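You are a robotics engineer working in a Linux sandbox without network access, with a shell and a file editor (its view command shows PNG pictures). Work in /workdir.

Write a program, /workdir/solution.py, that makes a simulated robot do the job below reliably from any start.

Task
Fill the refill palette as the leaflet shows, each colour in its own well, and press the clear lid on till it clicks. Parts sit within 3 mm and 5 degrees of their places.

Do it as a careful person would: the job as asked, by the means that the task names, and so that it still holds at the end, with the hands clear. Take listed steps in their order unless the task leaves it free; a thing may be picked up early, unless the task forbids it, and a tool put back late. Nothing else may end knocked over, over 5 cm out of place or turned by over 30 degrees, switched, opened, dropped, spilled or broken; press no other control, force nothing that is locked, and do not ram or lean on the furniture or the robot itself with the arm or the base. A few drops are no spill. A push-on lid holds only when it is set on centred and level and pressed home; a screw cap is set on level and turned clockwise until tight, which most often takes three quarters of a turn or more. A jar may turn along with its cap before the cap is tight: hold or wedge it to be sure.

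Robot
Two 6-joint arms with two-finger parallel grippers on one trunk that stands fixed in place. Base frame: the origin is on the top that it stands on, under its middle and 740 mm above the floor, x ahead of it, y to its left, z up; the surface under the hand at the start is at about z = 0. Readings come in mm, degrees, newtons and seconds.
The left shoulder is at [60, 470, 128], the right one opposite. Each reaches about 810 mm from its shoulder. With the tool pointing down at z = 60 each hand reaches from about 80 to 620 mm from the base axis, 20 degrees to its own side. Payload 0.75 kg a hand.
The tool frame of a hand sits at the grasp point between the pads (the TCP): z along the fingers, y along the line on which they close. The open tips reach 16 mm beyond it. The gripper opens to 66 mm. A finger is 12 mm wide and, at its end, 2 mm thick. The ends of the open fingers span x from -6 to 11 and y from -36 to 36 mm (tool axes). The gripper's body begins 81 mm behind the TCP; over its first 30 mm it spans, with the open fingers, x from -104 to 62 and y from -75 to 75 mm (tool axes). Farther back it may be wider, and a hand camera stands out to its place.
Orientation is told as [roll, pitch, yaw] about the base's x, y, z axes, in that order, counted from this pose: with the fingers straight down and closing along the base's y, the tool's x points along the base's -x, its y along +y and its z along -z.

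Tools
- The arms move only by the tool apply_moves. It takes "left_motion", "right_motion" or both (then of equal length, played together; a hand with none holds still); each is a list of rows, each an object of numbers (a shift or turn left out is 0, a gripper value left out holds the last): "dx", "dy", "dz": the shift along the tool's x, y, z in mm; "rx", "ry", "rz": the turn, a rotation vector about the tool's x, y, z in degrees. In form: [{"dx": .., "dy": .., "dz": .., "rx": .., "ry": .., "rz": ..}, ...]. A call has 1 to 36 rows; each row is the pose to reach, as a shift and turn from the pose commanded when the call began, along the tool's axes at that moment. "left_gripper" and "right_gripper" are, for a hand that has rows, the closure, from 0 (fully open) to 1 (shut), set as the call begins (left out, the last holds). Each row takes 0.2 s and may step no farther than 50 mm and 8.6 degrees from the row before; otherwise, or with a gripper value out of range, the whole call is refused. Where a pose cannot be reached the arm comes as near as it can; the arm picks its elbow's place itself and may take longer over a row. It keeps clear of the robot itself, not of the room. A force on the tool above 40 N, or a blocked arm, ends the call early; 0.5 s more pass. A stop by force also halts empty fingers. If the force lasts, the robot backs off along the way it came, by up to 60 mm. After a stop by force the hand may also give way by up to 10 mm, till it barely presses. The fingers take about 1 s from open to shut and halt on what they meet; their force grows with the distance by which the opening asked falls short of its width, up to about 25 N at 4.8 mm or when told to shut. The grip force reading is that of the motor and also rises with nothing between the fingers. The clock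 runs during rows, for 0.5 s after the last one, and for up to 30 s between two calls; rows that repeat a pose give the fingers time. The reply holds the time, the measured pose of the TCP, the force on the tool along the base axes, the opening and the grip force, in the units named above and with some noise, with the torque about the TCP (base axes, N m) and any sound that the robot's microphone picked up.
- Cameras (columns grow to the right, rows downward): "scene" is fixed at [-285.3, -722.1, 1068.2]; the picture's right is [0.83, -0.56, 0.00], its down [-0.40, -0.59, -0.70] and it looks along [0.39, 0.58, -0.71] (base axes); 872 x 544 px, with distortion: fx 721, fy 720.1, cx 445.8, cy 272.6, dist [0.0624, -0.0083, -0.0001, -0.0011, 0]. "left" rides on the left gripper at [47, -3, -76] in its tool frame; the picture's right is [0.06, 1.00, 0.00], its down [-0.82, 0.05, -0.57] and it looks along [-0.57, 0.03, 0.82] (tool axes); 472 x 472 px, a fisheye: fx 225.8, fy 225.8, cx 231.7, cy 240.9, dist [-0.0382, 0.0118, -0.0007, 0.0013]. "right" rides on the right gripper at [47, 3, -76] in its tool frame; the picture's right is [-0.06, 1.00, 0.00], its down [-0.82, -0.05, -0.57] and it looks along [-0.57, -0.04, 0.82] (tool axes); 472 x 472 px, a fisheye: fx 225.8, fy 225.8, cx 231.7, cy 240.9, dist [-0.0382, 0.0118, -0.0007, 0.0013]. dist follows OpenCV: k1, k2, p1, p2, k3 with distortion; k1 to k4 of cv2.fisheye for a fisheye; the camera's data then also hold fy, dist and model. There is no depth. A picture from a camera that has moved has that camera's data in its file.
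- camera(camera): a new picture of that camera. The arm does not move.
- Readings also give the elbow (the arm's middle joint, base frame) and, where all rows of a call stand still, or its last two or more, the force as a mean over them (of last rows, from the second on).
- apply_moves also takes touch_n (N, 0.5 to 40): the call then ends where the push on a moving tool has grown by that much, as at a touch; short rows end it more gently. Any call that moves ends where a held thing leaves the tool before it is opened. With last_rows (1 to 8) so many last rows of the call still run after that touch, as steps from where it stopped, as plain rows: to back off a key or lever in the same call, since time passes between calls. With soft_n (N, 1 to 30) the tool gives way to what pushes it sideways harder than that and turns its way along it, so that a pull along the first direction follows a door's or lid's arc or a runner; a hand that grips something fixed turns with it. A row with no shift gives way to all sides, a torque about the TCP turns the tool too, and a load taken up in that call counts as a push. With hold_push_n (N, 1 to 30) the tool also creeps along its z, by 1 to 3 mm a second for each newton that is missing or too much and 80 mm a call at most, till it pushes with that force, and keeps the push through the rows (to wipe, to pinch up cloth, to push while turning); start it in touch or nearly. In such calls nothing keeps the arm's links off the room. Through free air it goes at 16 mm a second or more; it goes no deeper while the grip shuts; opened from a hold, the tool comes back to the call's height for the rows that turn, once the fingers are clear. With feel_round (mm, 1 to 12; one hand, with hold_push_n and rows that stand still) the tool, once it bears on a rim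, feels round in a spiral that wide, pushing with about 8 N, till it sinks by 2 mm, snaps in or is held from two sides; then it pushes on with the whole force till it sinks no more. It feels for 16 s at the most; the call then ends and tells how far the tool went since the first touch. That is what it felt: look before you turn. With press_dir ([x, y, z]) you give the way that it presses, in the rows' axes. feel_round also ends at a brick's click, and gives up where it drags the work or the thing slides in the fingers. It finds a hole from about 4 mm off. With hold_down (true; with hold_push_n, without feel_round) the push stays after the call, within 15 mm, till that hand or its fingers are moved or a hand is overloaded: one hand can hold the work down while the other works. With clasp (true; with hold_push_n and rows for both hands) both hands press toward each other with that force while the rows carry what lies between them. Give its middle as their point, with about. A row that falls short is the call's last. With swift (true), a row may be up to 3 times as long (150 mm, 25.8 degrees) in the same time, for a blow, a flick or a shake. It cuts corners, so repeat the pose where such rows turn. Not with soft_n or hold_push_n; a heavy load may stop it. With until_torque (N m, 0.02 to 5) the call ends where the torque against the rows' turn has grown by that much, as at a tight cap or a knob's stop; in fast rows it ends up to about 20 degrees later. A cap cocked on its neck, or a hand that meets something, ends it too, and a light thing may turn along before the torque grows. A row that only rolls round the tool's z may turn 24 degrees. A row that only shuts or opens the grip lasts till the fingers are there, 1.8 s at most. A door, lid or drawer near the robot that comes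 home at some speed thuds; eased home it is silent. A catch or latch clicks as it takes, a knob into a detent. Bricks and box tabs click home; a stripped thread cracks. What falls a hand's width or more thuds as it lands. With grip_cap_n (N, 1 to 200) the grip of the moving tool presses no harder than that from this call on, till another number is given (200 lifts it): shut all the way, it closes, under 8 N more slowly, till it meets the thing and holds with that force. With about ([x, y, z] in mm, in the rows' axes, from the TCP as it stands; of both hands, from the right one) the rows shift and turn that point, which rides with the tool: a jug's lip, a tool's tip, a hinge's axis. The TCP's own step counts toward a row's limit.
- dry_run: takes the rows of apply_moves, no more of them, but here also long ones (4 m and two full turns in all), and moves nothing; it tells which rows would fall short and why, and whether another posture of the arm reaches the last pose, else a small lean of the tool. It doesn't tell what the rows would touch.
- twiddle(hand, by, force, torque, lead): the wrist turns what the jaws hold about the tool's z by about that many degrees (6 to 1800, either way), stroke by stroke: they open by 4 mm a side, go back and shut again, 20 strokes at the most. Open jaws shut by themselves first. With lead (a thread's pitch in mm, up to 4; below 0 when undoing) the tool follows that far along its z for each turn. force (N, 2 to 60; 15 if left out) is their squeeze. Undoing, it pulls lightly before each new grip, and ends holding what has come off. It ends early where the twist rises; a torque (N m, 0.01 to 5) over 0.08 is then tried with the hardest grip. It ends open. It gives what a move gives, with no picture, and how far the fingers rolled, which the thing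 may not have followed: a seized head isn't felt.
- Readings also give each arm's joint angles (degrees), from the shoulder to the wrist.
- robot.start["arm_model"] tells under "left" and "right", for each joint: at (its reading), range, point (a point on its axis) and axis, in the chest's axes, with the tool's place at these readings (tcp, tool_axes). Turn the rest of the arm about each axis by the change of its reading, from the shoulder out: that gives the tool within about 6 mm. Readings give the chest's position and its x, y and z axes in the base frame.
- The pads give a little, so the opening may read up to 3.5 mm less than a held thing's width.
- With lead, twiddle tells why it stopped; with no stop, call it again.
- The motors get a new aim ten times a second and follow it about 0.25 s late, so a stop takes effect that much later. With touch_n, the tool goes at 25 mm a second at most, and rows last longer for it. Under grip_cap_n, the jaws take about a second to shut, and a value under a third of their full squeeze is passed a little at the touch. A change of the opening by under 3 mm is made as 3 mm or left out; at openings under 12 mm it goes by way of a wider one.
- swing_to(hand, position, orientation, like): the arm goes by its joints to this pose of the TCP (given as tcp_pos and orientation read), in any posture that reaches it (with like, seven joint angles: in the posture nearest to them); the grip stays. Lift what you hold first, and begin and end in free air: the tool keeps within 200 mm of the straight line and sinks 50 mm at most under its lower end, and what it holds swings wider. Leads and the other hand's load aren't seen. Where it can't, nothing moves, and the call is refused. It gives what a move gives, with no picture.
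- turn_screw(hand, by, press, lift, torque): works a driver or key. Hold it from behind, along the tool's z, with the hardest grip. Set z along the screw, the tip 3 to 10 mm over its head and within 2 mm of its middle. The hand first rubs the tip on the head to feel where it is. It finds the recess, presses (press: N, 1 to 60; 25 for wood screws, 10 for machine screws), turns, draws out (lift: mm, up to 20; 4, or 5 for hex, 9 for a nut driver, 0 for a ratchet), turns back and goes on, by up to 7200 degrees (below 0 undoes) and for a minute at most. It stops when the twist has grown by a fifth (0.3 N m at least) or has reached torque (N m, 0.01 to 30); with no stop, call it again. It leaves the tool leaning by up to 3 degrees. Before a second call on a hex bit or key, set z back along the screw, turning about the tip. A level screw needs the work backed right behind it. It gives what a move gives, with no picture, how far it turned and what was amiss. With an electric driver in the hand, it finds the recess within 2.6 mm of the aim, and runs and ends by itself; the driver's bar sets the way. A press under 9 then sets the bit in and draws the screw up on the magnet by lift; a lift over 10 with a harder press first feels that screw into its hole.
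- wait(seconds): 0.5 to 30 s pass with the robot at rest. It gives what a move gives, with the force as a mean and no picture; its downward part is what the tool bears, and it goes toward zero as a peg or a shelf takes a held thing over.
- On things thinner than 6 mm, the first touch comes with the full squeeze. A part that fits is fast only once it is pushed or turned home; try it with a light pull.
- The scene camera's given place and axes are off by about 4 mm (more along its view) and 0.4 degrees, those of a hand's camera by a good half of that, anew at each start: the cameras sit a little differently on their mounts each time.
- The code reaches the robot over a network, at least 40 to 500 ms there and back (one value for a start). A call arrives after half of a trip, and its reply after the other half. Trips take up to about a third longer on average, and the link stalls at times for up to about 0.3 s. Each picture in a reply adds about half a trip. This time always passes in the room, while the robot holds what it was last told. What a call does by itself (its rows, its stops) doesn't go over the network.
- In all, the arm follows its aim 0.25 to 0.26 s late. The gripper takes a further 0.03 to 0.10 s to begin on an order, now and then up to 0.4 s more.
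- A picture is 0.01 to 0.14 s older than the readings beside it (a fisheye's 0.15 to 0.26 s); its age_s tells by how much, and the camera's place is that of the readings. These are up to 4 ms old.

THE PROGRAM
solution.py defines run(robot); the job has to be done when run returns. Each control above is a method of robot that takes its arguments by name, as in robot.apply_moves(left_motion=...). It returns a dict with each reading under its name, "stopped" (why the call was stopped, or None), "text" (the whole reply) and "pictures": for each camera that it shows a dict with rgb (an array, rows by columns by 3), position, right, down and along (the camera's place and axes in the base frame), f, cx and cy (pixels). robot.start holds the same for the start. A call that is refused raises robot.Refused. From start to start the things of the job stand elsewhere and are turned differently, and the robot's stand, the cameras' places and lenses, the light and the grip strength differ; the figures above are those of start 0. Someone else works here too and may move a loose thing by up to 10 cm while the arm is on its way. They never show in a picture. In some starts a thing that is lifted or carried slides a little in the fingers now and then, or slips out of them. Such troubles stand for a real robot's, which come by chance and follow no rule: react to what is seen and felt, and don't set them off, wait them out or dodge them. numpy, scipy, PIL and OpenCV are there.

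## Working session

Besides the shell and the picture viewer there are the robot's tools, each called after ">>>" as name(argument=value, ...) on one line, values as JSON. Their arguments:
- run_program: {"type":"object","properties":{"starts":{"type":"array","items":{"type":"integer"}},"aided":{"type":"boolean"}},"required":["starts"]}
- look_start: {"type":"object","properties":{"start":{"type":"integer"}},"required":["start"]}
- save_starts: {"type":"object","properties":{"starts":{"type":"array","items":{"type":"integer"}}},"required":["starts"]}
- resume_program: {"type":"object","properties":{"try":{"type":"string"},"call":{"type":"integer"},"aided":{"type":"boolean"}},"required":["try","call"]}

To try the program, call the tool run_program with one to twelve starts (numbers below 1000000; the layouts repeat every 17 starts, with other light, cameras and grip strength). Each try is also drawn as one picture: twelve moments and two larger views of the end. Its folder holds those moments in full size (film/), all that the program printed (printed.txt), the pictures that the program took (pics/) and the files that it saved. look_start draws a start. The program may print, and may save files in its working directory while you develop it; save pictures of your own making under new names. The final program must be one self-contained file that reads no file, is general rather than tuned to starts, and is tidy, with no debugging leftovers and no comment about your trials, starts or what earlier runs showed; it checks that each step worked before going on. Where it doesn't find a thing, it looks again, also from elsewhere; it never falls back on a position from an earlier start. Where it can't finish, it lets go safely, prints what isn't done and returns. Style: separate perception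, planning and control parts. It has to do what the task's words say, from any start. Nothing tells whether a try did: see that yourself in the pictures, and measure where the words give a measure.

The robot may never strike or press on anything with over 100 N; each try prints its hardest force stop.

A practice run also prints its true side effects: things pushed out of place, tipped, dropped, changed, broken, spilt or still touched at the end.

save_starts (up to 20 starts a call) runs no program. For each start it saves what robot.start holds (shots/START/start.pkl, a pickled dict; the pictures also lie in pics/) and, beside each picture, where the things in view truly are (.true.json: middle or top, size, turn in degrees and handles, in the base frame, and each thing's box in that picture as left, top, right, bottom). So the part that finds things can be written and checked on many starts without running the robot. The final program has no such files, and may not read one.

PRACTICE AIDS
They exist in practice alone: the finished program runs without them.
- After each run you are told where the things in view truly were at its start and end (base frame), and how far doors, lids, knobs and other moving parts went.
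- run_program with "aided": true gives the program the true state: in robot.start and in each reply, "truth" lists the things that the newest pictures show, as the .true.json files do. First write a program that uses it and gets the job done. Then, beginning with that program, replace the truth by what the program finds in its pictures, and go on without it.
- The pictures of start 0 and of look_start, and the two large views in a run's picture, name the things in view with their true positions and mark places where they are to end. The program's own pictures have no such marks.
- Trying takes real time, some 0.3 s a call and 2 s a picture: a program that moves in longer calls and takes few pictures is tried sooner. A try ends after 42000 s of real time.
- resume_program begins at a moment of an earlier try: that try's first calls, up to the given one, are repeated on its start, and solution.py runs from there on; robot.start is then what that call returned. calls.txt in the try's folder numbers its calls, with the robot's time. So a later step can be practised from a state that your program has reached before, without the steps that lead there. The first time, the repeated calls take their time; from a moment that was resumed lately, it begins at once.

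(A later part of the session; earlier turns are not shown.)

```bash
cd /workdir && cat src/p5_planning.py src/p6_control.py
```

```text
# ======================================================================================
# Planning: what lies where, and how the hand gets at it
# ======================================================================================

APPROACH_GAP = 5.0         # between each open finger and the part
RELEASE_GAP = 3.0
CAMERA_OFFSET = 47.0       # from the fingers to the hand's camera, along the tool's x
LOOK_HEIGHT = 45.0         # of the fingertips over their place on the part
LOOKOUT_HEIGHT = 128.0
CARRY_HEIGHT = 38.0        # of a carried part's underside
PASSING_HEIGHT = 55.0      # of empty fingertips on a long way
LEAST_ROOM = 7.0
HAND_BODY = (((-21.0, 0.0, -81.0), (83.0, 28.0)), ((0.0, 0.0, -81.0), (28.0, 75.0)))    # middles and half sizes
LEAFLET_GAP = 12.0
TRUNK_GAP = 30.0           # between the hand's outline and the trunk's axis
HAND_CORE = (22.0, 60.0)   # half sizes of the part of the hand that must stay ...
BASE_GAP = 118.0           # ... this far from the axis of the arm's own base
BASE_RADIUS = 185.0        # within which the tool passes over that base, at the lookouts' height
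TURNING_RADIUS = 175.0     # from the trunk's axis, beyond which the hand can turn any way


@dataclass(eq=False)
class Part:
    kind: Kind
    well: Well = None
    pose: np.ndarray = None     # where it was last seen
    seat: np.ndarray = None     # in the palette's frame, once it sits in its well
    blocked: tuple = ()         # yaws of the tool at which the fingers didn't get down beside it


@dataclass
class Load:
    """A part in the fingers."""
    part: Part
    held: np.ndarray            # in the tool's frame
    origin: np.ndarray          # where it was taken from

    @property
    def base(self):
        """The middle of its underside, in the tool's frame."""
        return self.held[:3, 3]


class Scene:
    """Where the things were last seen."""

    def __init__(self):
        self.refills = [Part(kind) for kind in REFILLS]
        self.lid = Part(CLEAR_LID, LID_WELL)
        self.palette = self.leaflet = None

    def contents(self, but=None):
        """The palette's empty wells, and the kinds and poses of what sits in the others."""
        seated = [part for part in self.refills if part.seat is not None]
        taken = [part.well for part in seated] + [but]
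        return [well for well in WELLS if well not in taken], [(part.kind, part.seat) for part in seated]

    def on_palette(self, placed):
        return self.palette is not None and footprint_distance(self.palette, PALETTE_HALF, placed[:3, 3]) < 0

    def on_lid(self, placed):
        return self.lid.pose is not None and footprint_distance(self.lid.pose, LID.half, placed[:3, 3]) < 0

    def at_knob(self, placed):
        return self.lid.pose is not None and footprint_distance(self.lid.pose, LID.face, placed[:3, 3]) < 12.0

    def behind_leaflet(self, placed):
        if self.leaflet is None:
            return False
        across, _, ahead = apply(invert(self.leaflet), placed[:3, 3])
        return ahead < 0 and abs(across) < LEAFLET_HALF[0] + 40.0

    def in_the_open(self, placed):
        return not (self.on_palette(placed) or self.on_lid(placed) or self.behind_leaflet(placed))

    def obstacles(self, but):
        """What stands on the table: (pose, half sizes, whether it is round, height of its top)."""
        found = [] if self.palette is None else [(self.palette, PALETTE_HALF, False, PALETTE_HEIGHT)]
        for part in self.refills + [self.lid]:
            placed, shape = part.pose if part.seat is None else self.palette @ part.seat, part.kind.shape
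            if part is not but and placed is not None:
                found.append((placed, shape.half, not shape.period, placed[2, 3] + shape.height))
        return found

    def leaflet_gap(self, tool):
        """How far the hand's body stays in front of the leaflet."""
        if self.leaflet is None:
            return np.inf
        return min(apply(invert(self.leaflet) @ tool, box_corners(*box))[:, 2].min() for box in HAND_BODY)

    def in_free_air(self, tool):
        """The pose, drawn back from the trunk and the leaflet till the hand can turn any way."""
        outward = tool[:3, 3] * (1, 1, 0)
        tool = pose(unit(outward) * max(0.0, TURNING_RADIUS - np.linalg.norm(outward))) @ tool
        gap = min(self.leaflet_gap(tool @ flat_pose(0.0, 0.0, 0.0, yaw)) for yaw in range(0, 360, 15))
        if gap > LEAFLET_GAP:
            return tool
        away = self.leaflet[:3, 2] * (1, 1, 0)
        return pose(away / (away @ away) * (LEAFLET_GAP - gap)) @ tool


def footprint_distance(placed, half, points, is_round=False):
    """How far the nearest of the points lies outside a thing's footprint; below 0 if inside."""
    local = apply(invert(levelled(placed, 0.0)), np.atleast_2d(points))[:, :2]
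    if is_round:
        return np.linalg.norm(local, axis=1).min() - half[0]
    outside = np.abs(local) - half
    return np.min(np.linalg.norm(np.maximum(outside, 0.0), axis=1) + np.minimum(outside.max(axis=1), 0.0))


def finger_gap(tool, opening, obstacles):
    feet = apply(tool, [[x, side * (opening / 2 + y), FINGERTIP[2]]
                        for x in (-6.0, 2.5, 11.0) for y in (0.0, 5.0) for side in (-1, 1)])
    return min((footprint_distance(placed, half, feet, is_round)
                for placed, half, is_round, top in obstacles if top > feet[:, 2].mean() + 1.0), default=np.inf)


def trunk_gap(tool):
    return min(footprint_distance(tool @ pose(middle), half, (0.0, 0.0, 0.0)) for middle, half in HAND_BODY)


def base_gap(arm, tool):
    return min(footprint_distance(tool @ pose((0.0, 0.0, z)), HAND_CORE, arm.chain.points[SHOULDER]) for z in (-60.0, -190.0))


def well_pose(well):
    """Of a part that sits in the well, in the palette's frame."""
    return pose((well.x, well.y, PALETTE_HEIGHT - well.shape.seat_depth))


def turns_alike(shape):
    return [flat_pose(0.0, 0.0, 0.0, yaw) for yaw in np.arange(0.0, 360.0, shape.period or 20.0)]


def holds(shape):
    """Poses of the part in the tool's frame, the best first: the hand leans only where it has to."""
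    if shape is LID:
        ways = [(yaw, pitch) for yaw in (90, 0) for pitch in (0, 15, -15, 30, -30)]
    else:
        ways = [(0, pitch) for pitch in (0, 15, -15)]
    between_pads = pose(FINGERTIP - (0.0, 0.0, shape.grip_depth / 2))
    to_underside = pose((0.0, 0.0, shape.grip_depth / 2 - shape.height))
    return [between_pads @ pose(rotation=turn((0, pitch, 0)) @ TOOL_DOWN @ turn((0, 0, yaw))) @ to_underside
            for yaw, pitch in ways]


def look_pose(grasp):
    """From here the camera looks straight down on what the fingers will grasp."""
    upright = down_pose(*grasp[:3, 3], yaw_of(grasp))
    return raised(upright @ pose((-CAMERA_OFFSET, 0.0, 0.0)), LOOK_HEIGHT)


def merit(arm, scene, part, tools, finger_room):
    """How well the arm can take up these poses, the first with its fingers beside the part; None if it can't."""
    from_body = min(min(trunk_gap(tool) - TRUNK_GAP, base_gap(arm, tool) - BASE_GAP) for tool in tools) - arm.caution
    if from_body < 0 or min(scene.leaflet_gap(tool) for tool in tools) < LEAFLET_GAP:
        return None
    room = min(arm.chain.room(tool) for tool in tools) - arm.caution
    if room < LEAST_ROOM:
        return None
    gap = finger_gap(tools[0], part.kind.shape.grip_width + 2 * finger_room, scene.obstacles(part))
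    turning = abs(wrap(yaw_of(tools[0]) - yaw_of(arm.tool)))
    return min(room, 25.0) / 10 + min(from_body, 35.0) / 10 + min(gap, 5.0) - turning / 120


def best_of(options):
    """The best of some (merit, option), leaving out those with no merit; None if none is left."""
    return max((each for each in options if each[0] is not None), key=lambda each: each[0], default=(None, None))[1]


def plan_grasp(arm, scene, part, placed, held):
    """The part's pose, turned to the look-alike that is best for taking it in this hold; None if out of reach."""
    options = []
    for turned in turns_alike(part.kind.shape):
        tool = placed @ turned @ invert(held)
        score = merit(arm, scene, part, [tool, raised(tool, CARRY_HEIGHT), look_pose(tool)], APPROACH_GAP)
        if score is not None:
            score -= 8.0 * sum(abs(wrap(yaw_of(tool) - yaw, 180.0)) < 35.0 for yaw in part.blocked)
        options.append((score, placed @ turned))
    return best_of(options)


def plan_placing(arm, scene, part, held):
    """The part's pose in the palette's frame, turned so that the hand has room and its camera overlooks the palette."""
    options = []
    for turned in turns_alike(part.kind.shape):
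        seat = well_pose(part.well) @ turned
        tool = scene.palette @ seat @ invert(held)
        score = merit(arm, scene, part, [tool, raised(tool, CARRY_HEIGHT)], RELEASE_GAP)
        if score is not None:
            score += 2.5 * tool[:3, 0] @ scene.palette[:3, :3] @ unit(seat[:3, 3] * (-1, -1, 0))
        options.append((score, seat))
    return best_of(options)


def plan_taking(arms, scene, part):
    """An arm, a hold and the part's pose for it: if possible such that the part can be put in place with them."""
    second_best = None
    for held in holds(part.kind.shape):
        for arm in arms:
            placed = plan_grasp(arm, scene, part, part.pose, held)
            if placed is not None and plan_placing(arm, scene, part, held) is not None:
                return arm, held, placed
            if placed is not None and second_best is None:
                second_best = arm, held, placed
    return second_best


def plan_handover(giver, taker, scene, load, table):
    """A pose for the load on the bare table, in reach of both arms; None if there is none."""
    (points, bare), shape = table, load.part.kind.shape
    step = points[0, 1, 0] - points[0, 0, 0]
    options = []
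    for yaw in np.arange(0.0, 360.0, 30.0):
        footprint = np.uint8(stencil(shape.half, yaw, step, 0.0, not shape.period) > 0.5)
        around = cv2.erode(bare, footprint, borderValue=0.0)[::5, ::5]
        for (x, y, _), margin in zip(points[::5, ::5][around > 14.0], around[around > 14.0]):
            options.append((min(margin, 30.0) + min(np.hypot(x, y), TURNING_RADIUS) / 4 - abs(y) / 10, x, y, yaw))
    for _, x, y, yaw in sorted(options, reverse=True)[:150]:
        spot = flat_pose(x, y, 0.0, yaw)
        tool = spot @ invert(load.held)
        if (merit(giver, scene, load.part, [tool, raised(tool, CARRY_HEIGHT)], RELEASE_GAP) is not None
                and plan_grasp(taker, scene, load.part, spot, holds(shape)[0]) is not None):
            return spot
    return None


def within_reach(arm, tool):
    """The pose, drawn towards the arm's shoulder as far as it takes."""
    inward = unit((arm.chain.points[SHOULDER] - tool[:3, 3]) * (1, 1, 0))
    for _ in range(20):
        if arm.chain.room(tool) >= LEAST_ROOM:
            break
        tool = pose(10.0 * inward) @ tool
    return tool


def parked(arm):
    return down_pose(*(arm.chain.points[SHOULDER, :2] + (270.0, 0.0)), 225.0, 0.0)


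def lookout_over(arm, scene, point, yaw):
    return within_reach(arm, scene.in_free_air(down_pose(*point[:2], LOOKOUT_HEIGHT, yaw)))


def lookouts(arm, scene):
    """Poses from which the arm's camera overlooks its half of the work area."""
    side = np.sign(arm.chain.points[SHOULDER, 1])
    return [lookout_over(arm, scene, (x, side * y), side * yaw)
            for x, y, yaw in ((200, 170, 0), (320, 220, 0), (320, 20, 0), (180, 0, 0), (210, 330, 0), (260, 200, -90))]


def palette_views(arm, scene):
    """Poses that show the palette from several sides and distances."""
    bearing = arm.chain.bearing(scene.palette[:3, 3])
    views = []
    for yaw, height, back in ((0, 110, 0), (80, 75, 30), (-80, 90, 50), (-20, 70, 80)):
        position = scene.palette[:3, 3] - turn((0.0, 0.0, bearing)) @ (back, 0.0, 0.0)
        tool = down_pose(*position[:2], height, bearing + yaw) @ pose((-35.0, 0.0, 0.0))
        views.append(within_reach(arm, scene.in_free_air(tool)))
    return views


def reading_views(arm, scene):
    """Poses that show the leaflet, close up if it is known where it stands."""
    side = np.sign(arm.chain.points[SHOULDER, 1])
    target = np.array([340.0, 0.0, 60.0]) if scene.leaflet is None else apply(scene.leaflet, DIAGRAM_CENTRE)
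    rotations = [turn((0.0, 0.0, -side * yaw)) @ turn((0.0, -pitch, 0.0)) @ TOOL_DOWN for yaw, pitch in ((10, 35), (25, 25))]
    views = [pose(target - rotation[:, 2] * distance, rotation) for rotation, distance in zip(rotations, (110.0, 135.0))]
    return [tool for tool in views if arm.chain.room(tool) >= LEAST_ROOM and scene.leaflet_gap(tool) > LEAFLET_GAP]


def route(arm, scene, goal, load):
    """Poses that lead the tool, with its load if it has one, over everything to the goal."""
    start, lowest = arm.tool, FINGERTIP if load is None else load.base
    radius = max(45.0, 0.0 if load is None else np.hypot(*load.part.kind.shape.half) + 10.0)

    def above(tool, height):
        return raised(tool, max(0.0, height - apply(tool, lowest)[2]))

    long_way = not is_near(start, goal, 70.0, 25.0)
    stops = [above(tool, PASSING_HEIGHT if long_way and load is None else CARRY_HEIGHT) for tool in (start, goal)]
    if long_way:
        stops[1:1] = [scene.in_free_air(tool) for tool in stops]
    line = np.vstack([np.linspace(first[:3, 3], last[:3, 3], 20) for first, last in zip(stops, stops[1:])])
    tops = [top for placed, half, _, top in scene.obstacles(None if load is None else load.part)
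            if footprint_distance(placed, half, line) < radius]
    stops = [above(tool, max(tops, default=0.0) + 12.0) for tool in stops]
    if long_way and np.linalg.norm((line - arm.chain.points[SHOULDER])[:, :2], axis=1).min() < BASE_RADIUS:
        stops = [raised(tool, max(0.0, LOOKOUT_HEIGHT - tool[2, 3])) for tool in stops]
    kept = [goal]
    for tool in reversed(stops):
        if min(np.linalg.norm(pose_change(tool, other)) for other in (kept[0], start)) > 4.0:
            kept.insert(0, tool)
    return kept
# ======================================================================================
# Control
# ======================================================================================

ROW_KEYS = ("dx", "dy", "dz", "rx", "ry", "rz")
MOST_ROWS = 36
FRICTION_BAND = np.array([0.2, 0.8, 0.38, 0.2, 0.24, 0.2])   # how far a joint's aim must lead to move it
STIFFNESS = np.array([80.0, 500.0, 425.0, 19.0, 70.0, 19.5])  # N m a radian


class Setback(Exception):
    """A step didn't work, and may be tried again."""


class Arm:
    """One arm. Goals are true poses of the tool; the soft joints are led so that they come to rest there."""

    def __init__(self, robot, hand):
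        self.robot, self.hand = robot, hand
        self.chain = Chain(robot.start, hand)
        self.calibration = Calibration(self.chain)
        self.trim = {1: np.zeros(6), -1: np.zeros(6)}
        self.tables, self.clicked = [], False
        self.caution = 0.0       # added to the planner's margins after the arm has fallen short
        self._read(robot.start)
        self.mount = invert(self.read_pose) @ told_place(robot.start["pictures"][hand])
        self.aim = self.joints + self._rest_lead(self.joints)

    @property
    def tool(self):
        return self.calibration.tool(self.joints)

    def height_of(self, point):
        return apply(self.tool, point)[2]

    def _read(self, reply):
        def reading(name):
            return np.array(reply[f"{self.hand}_{name}"])

        rotation = Rotation.from_euler("xyz", reading("orientation"), degrees=True).as_matrix() @ TOOL_DOWN
        self.read_pose = pose(reading("tcp_pos"), rotation)
        self.joints = self.chain.inverse(self.read_pose, reading("joint angles")[DRIVEN_JOINTS])
        self.opening = float(reading("opening"))
        self.clicked |= any(sound in str(reply.get("heard")) for sound in ("snap", "click"))

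    def _sag(self, joints):
        points = self.chain.pivots(joints)[1]
        outward = unit((points[WRIST] - points[SHOULDER]) * (1, 1, 0))
        elbow, wrist = (points[[ELBOW, WRIST]] - points[SHOULDER]) @ outward
        return np.array([0.0, -0.0011 * (elbow + 1.7 * wrist), -0.0017 * (wrist - elbow), 0.0, 0.0, 0.0])

    def _rest_lead(self, joints):
        """The lead of the aim at which no joint creeps."""
        return self._sag(joints) + (self.trim[1] + self.trim[-1]) / 2

    def _push_lead(self, joints, directions):
        """The lead that moves the joints with a direction and leaves the others at rest."""
        up, down = self._sag(joints) + self.trim[1] + FRICTION_BAND, self._sag(joints) + self.trim[-1] - FRICTION_BAND
        return np.where(directions > 0, up, np.where(directions < 0, down, (up + down) / 2))

    def _follow(self, aims, opening=None):
        """Play a list of aims for the joints, one in each row; long steps are divided."""
        options = {} if opening is None else {f"{self.hand}_gripper": 1 - opening / FULL_OPENING}
        steps = []
        for before, aim in zip([self.aim] + aims, aims):
            change = pose_change(self.chain.forward(aim), self.chain.forward(before))
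            count = int(max(np.linalg.norm(change[:3]) / 45.0, np.linalg.norm(change[3:]) / 8.0)) + 1
            steps += list(np.linspace(before, aim, count + 1)[1:])
        for first in range(0, len(steps), MOST_ROWS):
            origin = invert(self.chain.forward(self.aim))
            part = steps[first:first + MOST_ROWS]
            rows = [dict(zip(ROW_KEYS, to_vector(origin @ self.chain.forward(aim)).tolist())) for aim in part]
            reply = self.robot.apply_moves(**{f"{self.hand}_motion": rows}, **options)
            self._read(reply)
            self.aim = part[-1]
            if "out of reach" in reply["text"]:
                self.aim, self.caution = self.joints, self.caution + 5.0
                raise Setback(f"the {self.hand} arm can't get there")
            if reply["stopped"]:
                self.aim = self.joints
                raise Setback(f"the {self.hand} arm stopped: {reply['stopped']}")

    def take_up(self):
        """Rise a little by an absolute command, so that the aim is known again."""
        joints = self.calibration.joints(raised(self.tool, 6.0), self.joints)
        aim = joints + self._rest_lead(joints)
        command = self.chain.forward(aim)
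        orientation = Rotation.from_matrix(command[:3, :3] @ TOOL_DOWN).as_euler("xyz", degrees=True)
        self._read(self.robot.swing_to(hand=self.hand, position=command[:3, 3].tolist(),
                                       orientation=orientation.tolist(), like=np.insert(joints, 2, 0.0).tolist()))
        self.aim = aim

    def _straight(self, first, goal, step):
        """Joint angles along a straight line, with a soft start and end."""
        last = self.calibration.joints(goal)
        start = self.calibration.tool(first)
        spin = (last - first) @ self.chain.yaw_rates
        spin += wrap(yaw_of(goal) - yaw_of(start) - spin)
        lean = turn_vector(turn((0.0, 0.0, -spin)) @ goal[:3, :3] @ start[:3, :3].T)
        shift = goal[:3, 3] - start[:3, 3]
        count = int(np.ceil(np.pi / 2 * max(np.linalg.norm(shift) / step, np.hypot(spin, np.linalg.norm(lean)) / 7.5, 1)))
        path = [first]
        for share in (1 - np.cos(np.pi * np.arange(1, count + 1) / count)) / 2:
            rotation = turn((0.0, 0.0, spin * share)) @ turn(lean * share) @ start[:3, :3]
            path.append(self.calibration.joints(pose(start[:3, 3] + shift * share, rotation), path[-1]))
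        return path[1:]

    def travel(self, *goals, step=35.0, opening=None):
        path = [self.joints]
        for goal in goals:
            path += self._straight(path[-1], goal, step)
        aims = [joints + self._push_lead(joints, np.sign(joints - before)) for before, joints in zip(path, path[1:])]
        self._follow(aims + [aims[-1], path[-1] + self._rest_lead(path[-1])], opening)
        if not is_near(self.tool, goals[-1], 20.0, 8.0):
            raise Setback(f"the {self.hand} arm fell short")

    def _nudge(self, target, directions, learn=True):
        """Move only the joints with a direction to the target, and learn how much lead that takes."""
        ends = np.where(directions != 0, target, self.joints)
        self._follow([ends + self._push_lead(ends, directions)] * 2 + [ends + self._rest_lead(ends)])
        if learn:
            short = 0.4 * np.clip(target - self.joints, -FRICTION_BAND, FRICTION_BAND)
            for direction, trim in self.trim.items():
                trim[:] = np.clip(trim + short * (directions == direction), -FRICTION_BAND / 2, FRICTION_BAND / 2)

    def settle(self, goal, point, play, twist, above):
        """Come to rest so that, when the shoulder alone lowers the tool, this point of it meets its goal.

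        play (mm) and twist (degrees) are the errors allowed; above is the height at which to wait.
        """
        target = self.calibration.joints(goal, self.joints)
        slope = self.chain.jacobian(target + self.calibration.offsets, apply(goal, point))
        target[SHOULDER] += above / slope[2, SHOULDER]
        on_arrival = slope - np.outer(slope[:, SHOULDER], slope[2]) / slope[2, SHOULDER]
        allowed = np.array([play, play, above / 2, 1.2, 1.2, twist])
        effect = np.vstack([on_arrival[:2], slope[2], on_arrival[3:]]) / allowed[:, None]
        for tries in range(16):
            miss = target - self.joints
            error = effect @ miss
            if max(np.hypot(*error[:2]), np.abs(error[2:]).max()) < 1 + tries / 16:
                return
            blame = np.linalg.norm(effect, axis=0) * np.abs(miss)
            self._nudge(target, np.sign(miss) * (blame >= min(0.45, blame.max())), learn=tries > 0)
        raise Setback(f"the {self.hand} arm doesn't come to rest where it should")

    def sink(self, point, height, within):
        """Lower a point of the tool by the shoulder alone, till it is at the height or held up. Gives its lowest."""
        directions, extra, lowest = np.eye(6)[SHOULDER], 0.0, self.height_of(point)
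        while lowest > height + within and extra < 2.0:
            drop = min(self.height_of(point) - height, 9.0) + extra
            rate = self.chain.jacobian(self.joints, apply(self.read_pose, point))[2, SHOULDER]
            self._nudge(self.joints - directions * drop / rate, -directions * np.sign(rate), False)
            extra = extra + 1.1 if self.height_of(point) > lowest - 0.4 else 0.0
            lowest = min(lowest, self.height_of(point))
        return lowest

    def press(self, forces):
        """Push straight down with each force in turn, till one after a click."""
        start = self.joints
        lead = np.degrees(-np.degrees(self.chain.jacobian(start)[2]) / 1000 / STIFFNESS)
        try:
            for force in forces:
                last = self.clicked
                self._follow([start + self._push_lead(start, np.sign(lead) * (force * np.abs(lead) > 0.05))
                              + force * lead] * 3)
                if last:
                    break
        except Setback:
            self.take_up()
        self._follow([self.joints + self._rest_lead(self.joints)] * 2)

    def grip(self, opening):
        self._follow([self.aim] * (3 if opening else 6), opening)

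    def find_camera(self):
        mount = find_mount(self._picture(), self.mount, self.opening)
        self.mount = self.mount if mount is None else mount
        return mount is not None

    def _picture(self):
        return self.robot.camera(camera=self.hand)["pictures"][self.hand]

    def look(self):
        return View(self._picture(), self.tool @ self.mount, self.tables, self.mount, self.opening)
```

```bash
cd /workdir && cat src/p7_job.py; cat dev/x10.py
```

```text
# ======================================================================================
# The job
# ======================================================================================

WORK_AREA = ((20.0, 440.0), (-400.0, 480.0))
LEAFLET_AREA = ((330.0, 560.0), (-150.0, 260.0))
SHARED_AREA = ((80.0, 400.0), (-130.0, 130.0))
ATTEMPTS = 7
PLAIN, VERY_PLAIN = 0.23, 0.36     # how well a refill's colour and outline must show together
HOVER_HEIGHT = 16.0        # of the fingertips over their place on the part
SIGHT_HEIGHT = 27.0        # of a carried part over its seat
NUDGES = ((0.0, 0.0), (0.0, 0.0), (0.7, 0.7), (-0.7, -0.7), (0.7, -0.7), (-0.7, 0.7))
PRESS_FORCES = (6.0, 12.0, 17.0, 22.0, 27.0, 32.0, 37.0)


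class Unfinished(Exception):
    """Something can't be done, however often it is tried."""


class Worker:
    """Both arms, one at work while the other is parked, and the search for the things."""

    def __init__(self, robot):
        self.robot = robot
        self.scene = Scene()
        self.arm, self.idle_arm = Arm(robot, "right"), Arm(robot, "left")
        self.load = None

    def move(self, goal, opening=None):
        step = 42.0 if self.load is None else 30.0
        self.arm.travel(*route(self.arm, self.scene, goal, self.load), step=step, opening=opening)

    def park(self):
        if not is_near(self.arm.tool, parked(self.arm), 30.0, 10.0):
            self.move(parked(self.arm))

    def use(self, arm):
        if arm is not self.arm:
            self.park()
            self.arm, self.idle_arm = arm, self.arm

    def overview(self):
        self.park()
        picture = self.robot.camera(camera="scene")["pictures"]["scene"]
        return View(picture, told_place(picture), [])

    def views_from(self, poses_for):
        """Pictures from these poses of the arm at work and then, unless it holds something, of the other."""
        for arm in (self.arm, self.idle_arm) if self.load is None else (self.arm,):
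            for tool in poses_for(arm, self.scene):
                self.use(arm)
                self.move(tool)
                yield arm.look()

    def survey(self):
        """Note roughly where everything lies."""
        scene, view = self.scene, self.overview()
        palette = search_palette(view, WORK_AREA, scene.contents(), ON_TABLE)
        scene.palette = None if palette is None else levelled(palette.pose, 0.0)
        self.study_leaflet(view)
        lid = search_part(view, CLEAR_LID, WORK_AREA, LID_REST, lambda guess: not scene.behind_leaflet(guess))
        scene.lid.pose = None if lid is None else levelled(at_height(view, LID, lid.pose, LID_REST), LID_REST)
        for part in scene.refills:
            matches = part_matches(view, part.kind, WORK_AREA, TRAY_FLOOR / 2, 6)
            part.pose = next((guess for score, guess in matches if score > 0.3 and scene.in_the_open(guess)), None)

    def study_leaflet(self, view):
        """Give each refill its well, if the view shows which that is."""
        leaflet = search_leaflet(view, LEAFLET_AREA)
        if leaflet is not None:
            self.scene.leaflet = leaflet.pose
            wells = dict(zip(read_leaflet(view, leaflet.pose) or (), WELLS))
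            for part in self.scene.refills:
                part.well = wells.get(part.kind)

    def wanted(self):
        """The refills that the leaflet shows, in the order of their wells."""
        return [part for well in WELLS for part in self.scene.refills if part.well is well]

    def read_leaflet(self):
        for _ in range(2):
            views = self.views_from(reading_views)
            while not self.wanted() and (view := next(views, None)) is not None:
                self.study_leaflet(view)
        if not self.wanted():
            raise Unfinished("the leaflet can't be read")

    def find_palette(self):
        for view in self.views_from(lookouts):
            fit = search_palette(view, about(view.eye, 260.0), self.scene.contents(), ANYHOW)
            if fit is not None:
                self.scene.palette = levelled(fit.pose, 0.0)
                return
        raise Unfinished("the palette can't be found")

    def calibrate(self, arm):
        """Learn where this arm's camera and fingers truly are, by looking at the palette."""
        scene, camera_found = self.scene, False
        for _ in range(3):
            if scene.palette is None:
                self.find_palette()
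            self.use(arm)
            anchor = scene.palette
            for tool in palette_views(arm, scene):
                self.move(tool, FULL_OPENING)
                camera_found = camera_found or arm.find_camera()
                fit = search_palette(arm.look(), about(scene.palette[:3, 3], 230.0), scene.contents(), ANYHOW)
                if fit is not None:
                    scene.palette = arm.calibration.add(arm.joints, fit, anchor)
            if len(arm.calibration.sightings) >= 3:
                return
            scene.palette = None
        raise Unfinished(f"the {arm.hand} hand's camera doesn't show the palette well")

    def sight_palette(self, view, but=None):
        fit = follow_palette(view, self.scene.palette, self.scene.contents(but))
        if fit is not None:
            self.scene.palette = fit.pose
        return fit is not None

    def spot(self, view, part, area):
        """The part's pose in the area, in the open or else on top of something; None if it doesn't show."""
        scene = self.scene
        if part is scene.lid:
            fit = search_part(view, part.kind, area, LID_REST, lambda guess: not scene.behind_leaflet(guess))
            return None if fit is None else levelled(fit.pose, fit.pose[2, 3])
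        places = ((TRAY_FLOOR, scene.in_the_open, PLAIN), (PALETTE_HEIGHT - 3.0, scene.on_palette, VERY_PLAIN),
                  (LID_REST + LID_DEPTH, lambda guess: scene.on_lid(guess) and not scene.at_knob(guess), PLAIN))
        for floor, allowed, least in places:
            fit = search_part(view, part.kind, area, floor, allowed, least)
            if fit is not None:
                floor = 0.0 if stands_on_wood(view, part.kind.shape, fit.pose) else floor
                return levelled(at_height(view, part.kind.shape, fit.pose, floor), floor)
        return None

    def spot_neighbours(self, view, part):
        for other in self.scene.refills:
            if other is not part and other.seat is None:
                area = about(part.pose[:3, 3], 85.0)
                fit = search_part(view, other.kind, area, TRAY_FLOOR, self.scene.in_the_open, VERY_PLAIN)
                if fit is not None:
                    other.pose = levelled(at_height(view, other.kind.shape, fit.pose, TRAY_FLOOR), TRAY_FLOOR)

    def hints(self, part):
        """Places where the part may lie: where it was last seen, then where a search from elsewhere finds it."""
        if part.pose is not None:
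            yield part.pose
            self.move(lookout_over(self.arm, self.scene, self.arm.tool[:3, 3], yaw_of(self.arm.tool)))
            view = self.arm.look()
            yield self.spot(view, part, about(view.eye, 220.0))
        for view in self.views_from(lookouts):
            yield self.spot(view, part, about(view.eye, 220.0))
        for score, guess in part_matches(self.overview(), part.kind, WORK_AREA, TRAY_FLOOR, 3):
            yield guess if score > 0.2 else None

    def locate(self, part):
        """Bring a hand's camera straight over the part. Gives the place from which it was seen."""
        for hint in self.hints(part):
            for _ in range(3):
                part.pose = hint
                plan = None if hint is None else plan_taking((self.arm, self.idle_arm), self.scene, part)
                if plan is None:
                    break
                arm, held, placed = plan
                self.use(arm)
                self.move(look_pose(placed @ invert(held)), part.kind.shape.grip_width + 2 * APPROACH_GAP)
                view = arm.look()
                hint = self.spot(view, part, about(placed[:3, 3], 140.0))
                if hint is not None and is_near(hint, placed, 22.0, 360.0):
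                    part.pose = hint
                    self.spot_neighbours(view, part)
                    return view.eye
        part.pose = None
        raise Unfinished(f"the {part.kind.name} can't be found within reach")


class Job(Worker):
    """Taking the parts and putting them in place."""

    def holding(self):
        return -4.0 < self.arm.opening - self.load.part.kind.shape.grip_width < 1.5

    def pick_up(self, part):
        first_eye, arm, shape = self.locate(part), self.arm, part.kind.shape
        plan = plan_taking((arm,), self.scene, part)
        if plan is None:
            raise Setback("it lies out of this arm's reach")
        _, held, placed = plan
        self.move(raised(placed @ invert(held), HOVER_HEIGHT))
        view = arm.look()
        fit = track_part(view, part.kind, placed, LYING, (9, 6, 4, 2, 2))
        if fit is None:
            raise Setback("it no longer lies where it was seen")
        part.pose = resting_pose(view, shape, fit.pose, first_eye, placed, self.scene.in_the_open(placed))
        grasp = part.pose @ invert(held)
        arm.travel(raised(grasp, 4.0))
        arm.settle(grasp, FINGERTIP, 1.2, 2.0, 4.0)
        depth = apply(grasp, FINGERTIP)[2]
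        if arm.sink(FINGERTIP, depth, 0.8) > depth + 2.5:
            part.blocked += (yaw_of(grasp),)
            raise Setback("the fingers don't get down beside it")
        self.load = Load(part, pose(apply(invert(arm.tool), part.pose[:3, 3]) * (1, 0, 1), held[:3, :3]), part.pose)
        arm.grip(0.0)
        if not self.holding() or not self.sight_load(arm.look(), arm.height_of(self.load.base)):
            raise Setback("the fingers didn't close on it")
        arm.travel(raised(arm.tool, CARRY_HEIGHT))

    def sight_load(self, view, height=None):
        """Measure how the part sits in the fingers, which centre it and square it up unless they hold it by a knob."""
        load, tool, shape = self.load, self.arm.tool, self.load.part.kind.shape
        expected = tool @ load.held
        fit = track_held(view, load.part.kind, expected)
        if fit is None:
            return False
        seen = nearest_alike(fit.pose, expected, shape)
        seen = at_height(view, shape, seen, height_after_slide(view, shape, seen, expected) if height is None else height)
        twist = yaw_of(invert(expected) @ seen) if shape is LID else 0.0
        load.held = pose(apply(invert(tool), seen[:3, 3]) * (1, 0, 1), load.held[:3, :3] @ turn((0.0, 0.0, twist)))
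        return True

    def sight_both(self, height=None):
        """Measure the carried part, at this height if that is known, and the palette below it in one picture."""
        if not self.holding():
            raise Setback("it slipped out of the fingers")
        view, shape = self.arm.look(), self.load.part.kind.shape
        self.sight_load(view, height)
        if shape is not LID:
            view = view.without(apply(self.arm.tool @ self.load.held, outline(shape)))
        if not self.sight_palette(view):
            self.find_palette()

    def line_up(self, nudge):
        """Come to rest with the part just over its well. Gives its pose when seated; None if out of reach."""
        arm, load, shape = self.arm, self.load, self.load.part.kind.shape
        twist = min(5.0, 22.0 / shape.half[0]) if shape.period else 5.0
        seat = last_goal = None
        for _ in range(9):
            target = None if seat is None else self.scene.palette @ pose((*nudge, 0.0)) @ seat
            if target is None or not is_near(arm.tool @ load.held, target, 6.0, 6.0):
                seat, last_goal = plan_placing(arm, self.scene, load.part, load.held), None
                if seat is None:
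                    return None
                self.move(raised(self.scene.palette @ seat @ invert(load.held), SIGHT_HEIGHT))
            else:
                goal = target @ invert(load.held)
                if arm.tool[2, 3] > goal[2, 3] + shape.seat_depth + 9.0:
                    arm.travel(raised(goal, shape.seat_depth + 6.0))
                arm.settle(raised(goal, shape.seat_depth - 0.3), load.base, 0.5, twist, 6.0)
                if shape is LID or (last_goal is not None and is_near(goal, last_goal, 1.5, 3 * twist)):
                    return target
                last_goal = goal
            self.sight_both()
        raise Setback("it can't be lined up with its place")

    def lower_refill(self, target):
        """Whether the refill went into its well. If it stands on the rim, that tells how deep it hangs."""
        arm, base = self.arm, self.load.base
        rim = target[2, 3] + self.load.part.kind.shape.seat_depth
        lowest = arm.sink(base, rim - 3.5, 1.3)
        if lowest < rim - 1.7:
            arm.sink(base, target[2, 3] - 0.5, 1.0)
            return True
        self.sight_both(rim + arm.height_of(base) - lowest)
        return False

    def press_lid(self, target):
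        """Whether the lid went over the palette's rim and is fast."""
        arm, seat = self.arm, target[2, 3]
        arm.clicked = False
        if arm.sink(self.load.base, seat + 1.0, 1.5) < seat + LID.seat_depth - 1.0 or arm.clicked:
            arm.press(PRESS_FORCES)
            if arm.clicked or self.lid_holds():
                self.scene.lid.seat = well_pose(LID_WELL)
        return self.scene.lid.seat is not None

    def lid_holds(self):
        """Lift the lid a little. If the palette comes with it, it is fast, and is set down again."""
        arm, scene, pressed = self.arm, self.scene, self.arm.tool
        arm.travel(raised(pressed, 14.0))
        view, carried = arm.look(), arm.tool @ invert(pressed) @ scene.palette
        fit = best_palette(track_palette(view, guess, scene.contents(), LYING) for guess in (scene.palette, carried))
        if fit is None or fit.pose[2, 3] < carried[2, 3] / 2:
            return False
        arm.sink(self.load.base, apply(pressed, self.load.base)[2], 0.8)
        return True

    def release(self):
        load, arm = self.load, self.arm
        load.part.pose = arm.tool @ load.held
        load.part.pose = levelled(load.part.pose, load.part.pose[2, 3])
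        arm.grip(load.part.kind.shape.grip_width + 2 * RELEASE_GAP)
        self.load = None
        arm.travel(raised(arm.tool, HOVER_HEIGHT + 4.0))

    def set_down(self, spot):
        tool = spot @ invert(self.load.held)
        self.move(raised(tool, 9.0))
        self.arm.sink(self.load.base, spot[2, 3] - 1.0, 0.8)
        self.release()

    def hand_over(self):
        """Set the load down where the other arm can take it."""
        arm = self.arm
        for x in (190.0, 320.0):
            self.move(lookout_over(arm, self.scene, (x, 0.0), 0.0))
            spot = plan_handover(arm, self.idle_arm, self.scene, self.load, bare_table(arm.look(), SHARED_AREA))
            if spot is not None:
                self.set_down(spot)
                return
        raise Setback("its place is out of reach and there is no room to hand it over")

    def check_seated(self, part):
        """Look at a refill that was just let go from two sides, to see that it lies flat in its well."""
        arm, shape, sights = self.arm, part.kind.shape, []
        let_go = raised(arm.tool, -HOVER_HEIGHT)
        for tool in (None, within_reach(arm, look_pose(let_go))):
            if tool is not None:
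                arm.travel(tool)
            view = arm.look()
            fit = track_part(view, part.kind, part.pose, LYING) if self.sight_palette(view, part.well) else None
            if fit is None:
                raise Setback("it doesn't show in its well")
            sights.append((apply(invert(self.scene.palette), view.eye), invert(self.scene.palette) @ fit.pose))
        seen = crossing(sights, shape)
        seat = nearest_alike(well_pose(part.well), seen, shape)
        if not is_near(levelled(seen, 0.0), seat, 2.8, 4.5) or seen[2, 3] > seat[2, 3] + shape.seat_depth / 2 + 0.5:
            raise Setback("it doesn't lie flat in its well")
        part.seat = levelled(seen, seat[2, 3])

    def put_in_place(self, part):
        """One attempt. Gives whether the part is in place, as it isn't when it had to be handed over."""
        self.pick_up(part)
        for nudge in NUDGES:
            target = self.line_up(nudge)
            if target is None:
                self.hand_over()
                return False
            if self.press_lid(target) if part is self.scene.lid else self.lower_refill(target):
                self.release()
                if part is not self.scene.lid:
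                    self.check_seated(part)
                return True
        raise Setback("it doesn't go in")

    def recover(self):
        """Get the hand clear, with whatever it still holds put back."""
        self.arm.take_up()
        if self.load is not None and self.load.part.seat is None and self.holding():
            self.set_down(self.load.origin)
        elif self.load is not None:
            self.release()

    def retry(self, what, step):
        """Repeat a step till it gives anything but False."""
        reason = None
        self.arm.caution = self.idle_arm.caution = 0.0
        for _ in range(ATTEMPTS):
            try:
                if reason is not None:
                    self.recover()
                    reason = None
                if step() is not False:
                    return
            except (Setback, self.robot.Refused) as setback:
                reason = setback
                print(f"Setback with {what}: {reason}.")
        raise Unfinished(f"{what} took too many attempts")

    def check_all(self):
        """Forget the seats of refills that no longer show in them."""
        missing = [part for part in self.wanted() if part.seat is not None]
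        for tool in palette_views(self.arm, self.scene):
            self.move(tool)
            view = self.arm.look()
            if self.sight_palette(view):
                missing = [part for part in missing if not shows_at(view, part.kind, self.scene.palette @ part.seat)]
            if not missing:
                break
        for part in missing:
            part.pose, part.seat = self.scene.palette @ part.seat, None

    def clear_away(self):
        self.recover()
        self.park()

    def prepare(self):
        self.idle_arm.take_up()
        self.arm.take_up()
        self.use(self.idle_arm)
        self.survey()
        for arm in (self.idle_arm, self.arm):
            if len(arm.calibration.sightings) < 3:
                self.calibrate(arm)
        self.read_leaflet()
        if self.scene.lid.pose is None:
            self.locate(self.scene.lid)

    def fill(self):
        """Put in all the refills that can be put in. Gives what stood in the way of the others."""
        troubles = {}
        for _ in range(3):
            for part in self.wanted():
                if part.seat is None and part not in troubles:
                    try:
                        self.retry(f"the {part.kind.name}", lambda: self.put_in_place(part))
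                    except Unfinished as trouble:
                        troubles[part] = str(trouble)
                        self.retry("letting go", self.recover)
            self.retry("the check of the wells", self.check_all)
            if all(part.seat is not None or part in troubles for part in self.wanted()):
                break
        return [troubles.get(part, f"the {part.kind.name} doesn't stay in its well")
                for part in self.wanted() if part.seat is None]

    def finish(self):
        """One attempt at the lid, once the wells are seen to be filled."""
        if self.scene.lid.seat is not None:
            return True
        troubles = self.fill()
        if troubles:
            raise Unfinished("; ".join(troubles) + "; so the lid is left off")
        return self.put_in_place(self.scene.lid)

    def do(self):
        self.retry("the first look round", self.prepare)
        self.retry("the lid", self.finish)


def run(robot):
    job = Job(robot)
    try:
        job.do()
        print("The palette is filled and its lid is on.")
    except Unfinished as trouble:
        print(f"Not done: {trouble}.")
    try:
        job.retry("clearing the hands away", job.clear_away)
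    except Unfinished as trouble:
        print(f"Not done: {trouble}.")
import sys;sys.path.insert(0,'/workdir/dev')
from lib import *
import time
for r in ():
    L,N=load(r)
    for i,tag,d in N:
        if tag in('shut','lifted','carry25') and d['hand']=='right':
            k=kind(d['part']);f=track_part(V(L,i,d),k,d['tool']@d['held'],IN_HAND);print(k.name,tag,np.round(f.shares,2))
# planning on the true layouts
class R: pass
ORDER=['cream','gold','brown','teal','purple','black','pink','orange','brush','gloss']
for s in range(17):
    r=R();r.start=shots(s);A=[Arm(r,'left'),Arm(r,'right')];S=Scene();T=truths(s);t0=time.time()
    t=T['refill palette'];S.palette=flat_pose(*t['centre'][:2],0,t['yaw'])
    S.leaflet=search_leaflet(SV(r.start['pictures']['scene']),LEAFLET_AREA).pose
    t=T['clear palette lid'];S.lid.pose=flat_pose(*t['centre'][:2],8,t['yaw'])
    for p in S.refills:
        t=[t for n,t in T.items() if p.kind.name.split()[-1][:5] in n and p.kind.name.split()[0][:4] in n]
        if t and t[0]['centre'][1]>-500: p.pose=flat_pose(*t[0]['centre'][:2],4 if t[0]['centre'][2]>8 else 0,t[0]['yaw'])
        for w,n in zip(WELLS,ORDER):
            if n in p.kind.name: p.well=w
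    out=[]
    for p in [p for p in S.refills if p.well]+[S.lid]:
        pl=plan_taking(A,S,p)
        if pl is None: out.append(p.kind.name[:4]+':NONE');continue
        a,held,placed=pl;seat=plan_placing(a,S,p,held);tool=placed@invert(held)
        if seat is None: out.append(p.kind.name[:4]+':relay-'+a.hand)
        elif p is S.lid: out.append('lid:%s pitch %d yaw %d room %d turn %d'%(a.hand,tilt_of(held),yaw_of(held),a.chain.room(raised(S.palette@seat@invert(held),38)),wrap(yaw_of(S.palette@seat)-yaw_of(placed))))
        elif a.hand=='right' or p.kind.shape.period==180: out.append('%s:%s trunk %d'%(p.kind.name[:4],a.hand,trunk_gap(tool)))
        if seat is not None: p.seat=seat
    print(s,out,'%.0fs'%(time.time()-t0),[len(reading_views(a,S)) for a in A])
```

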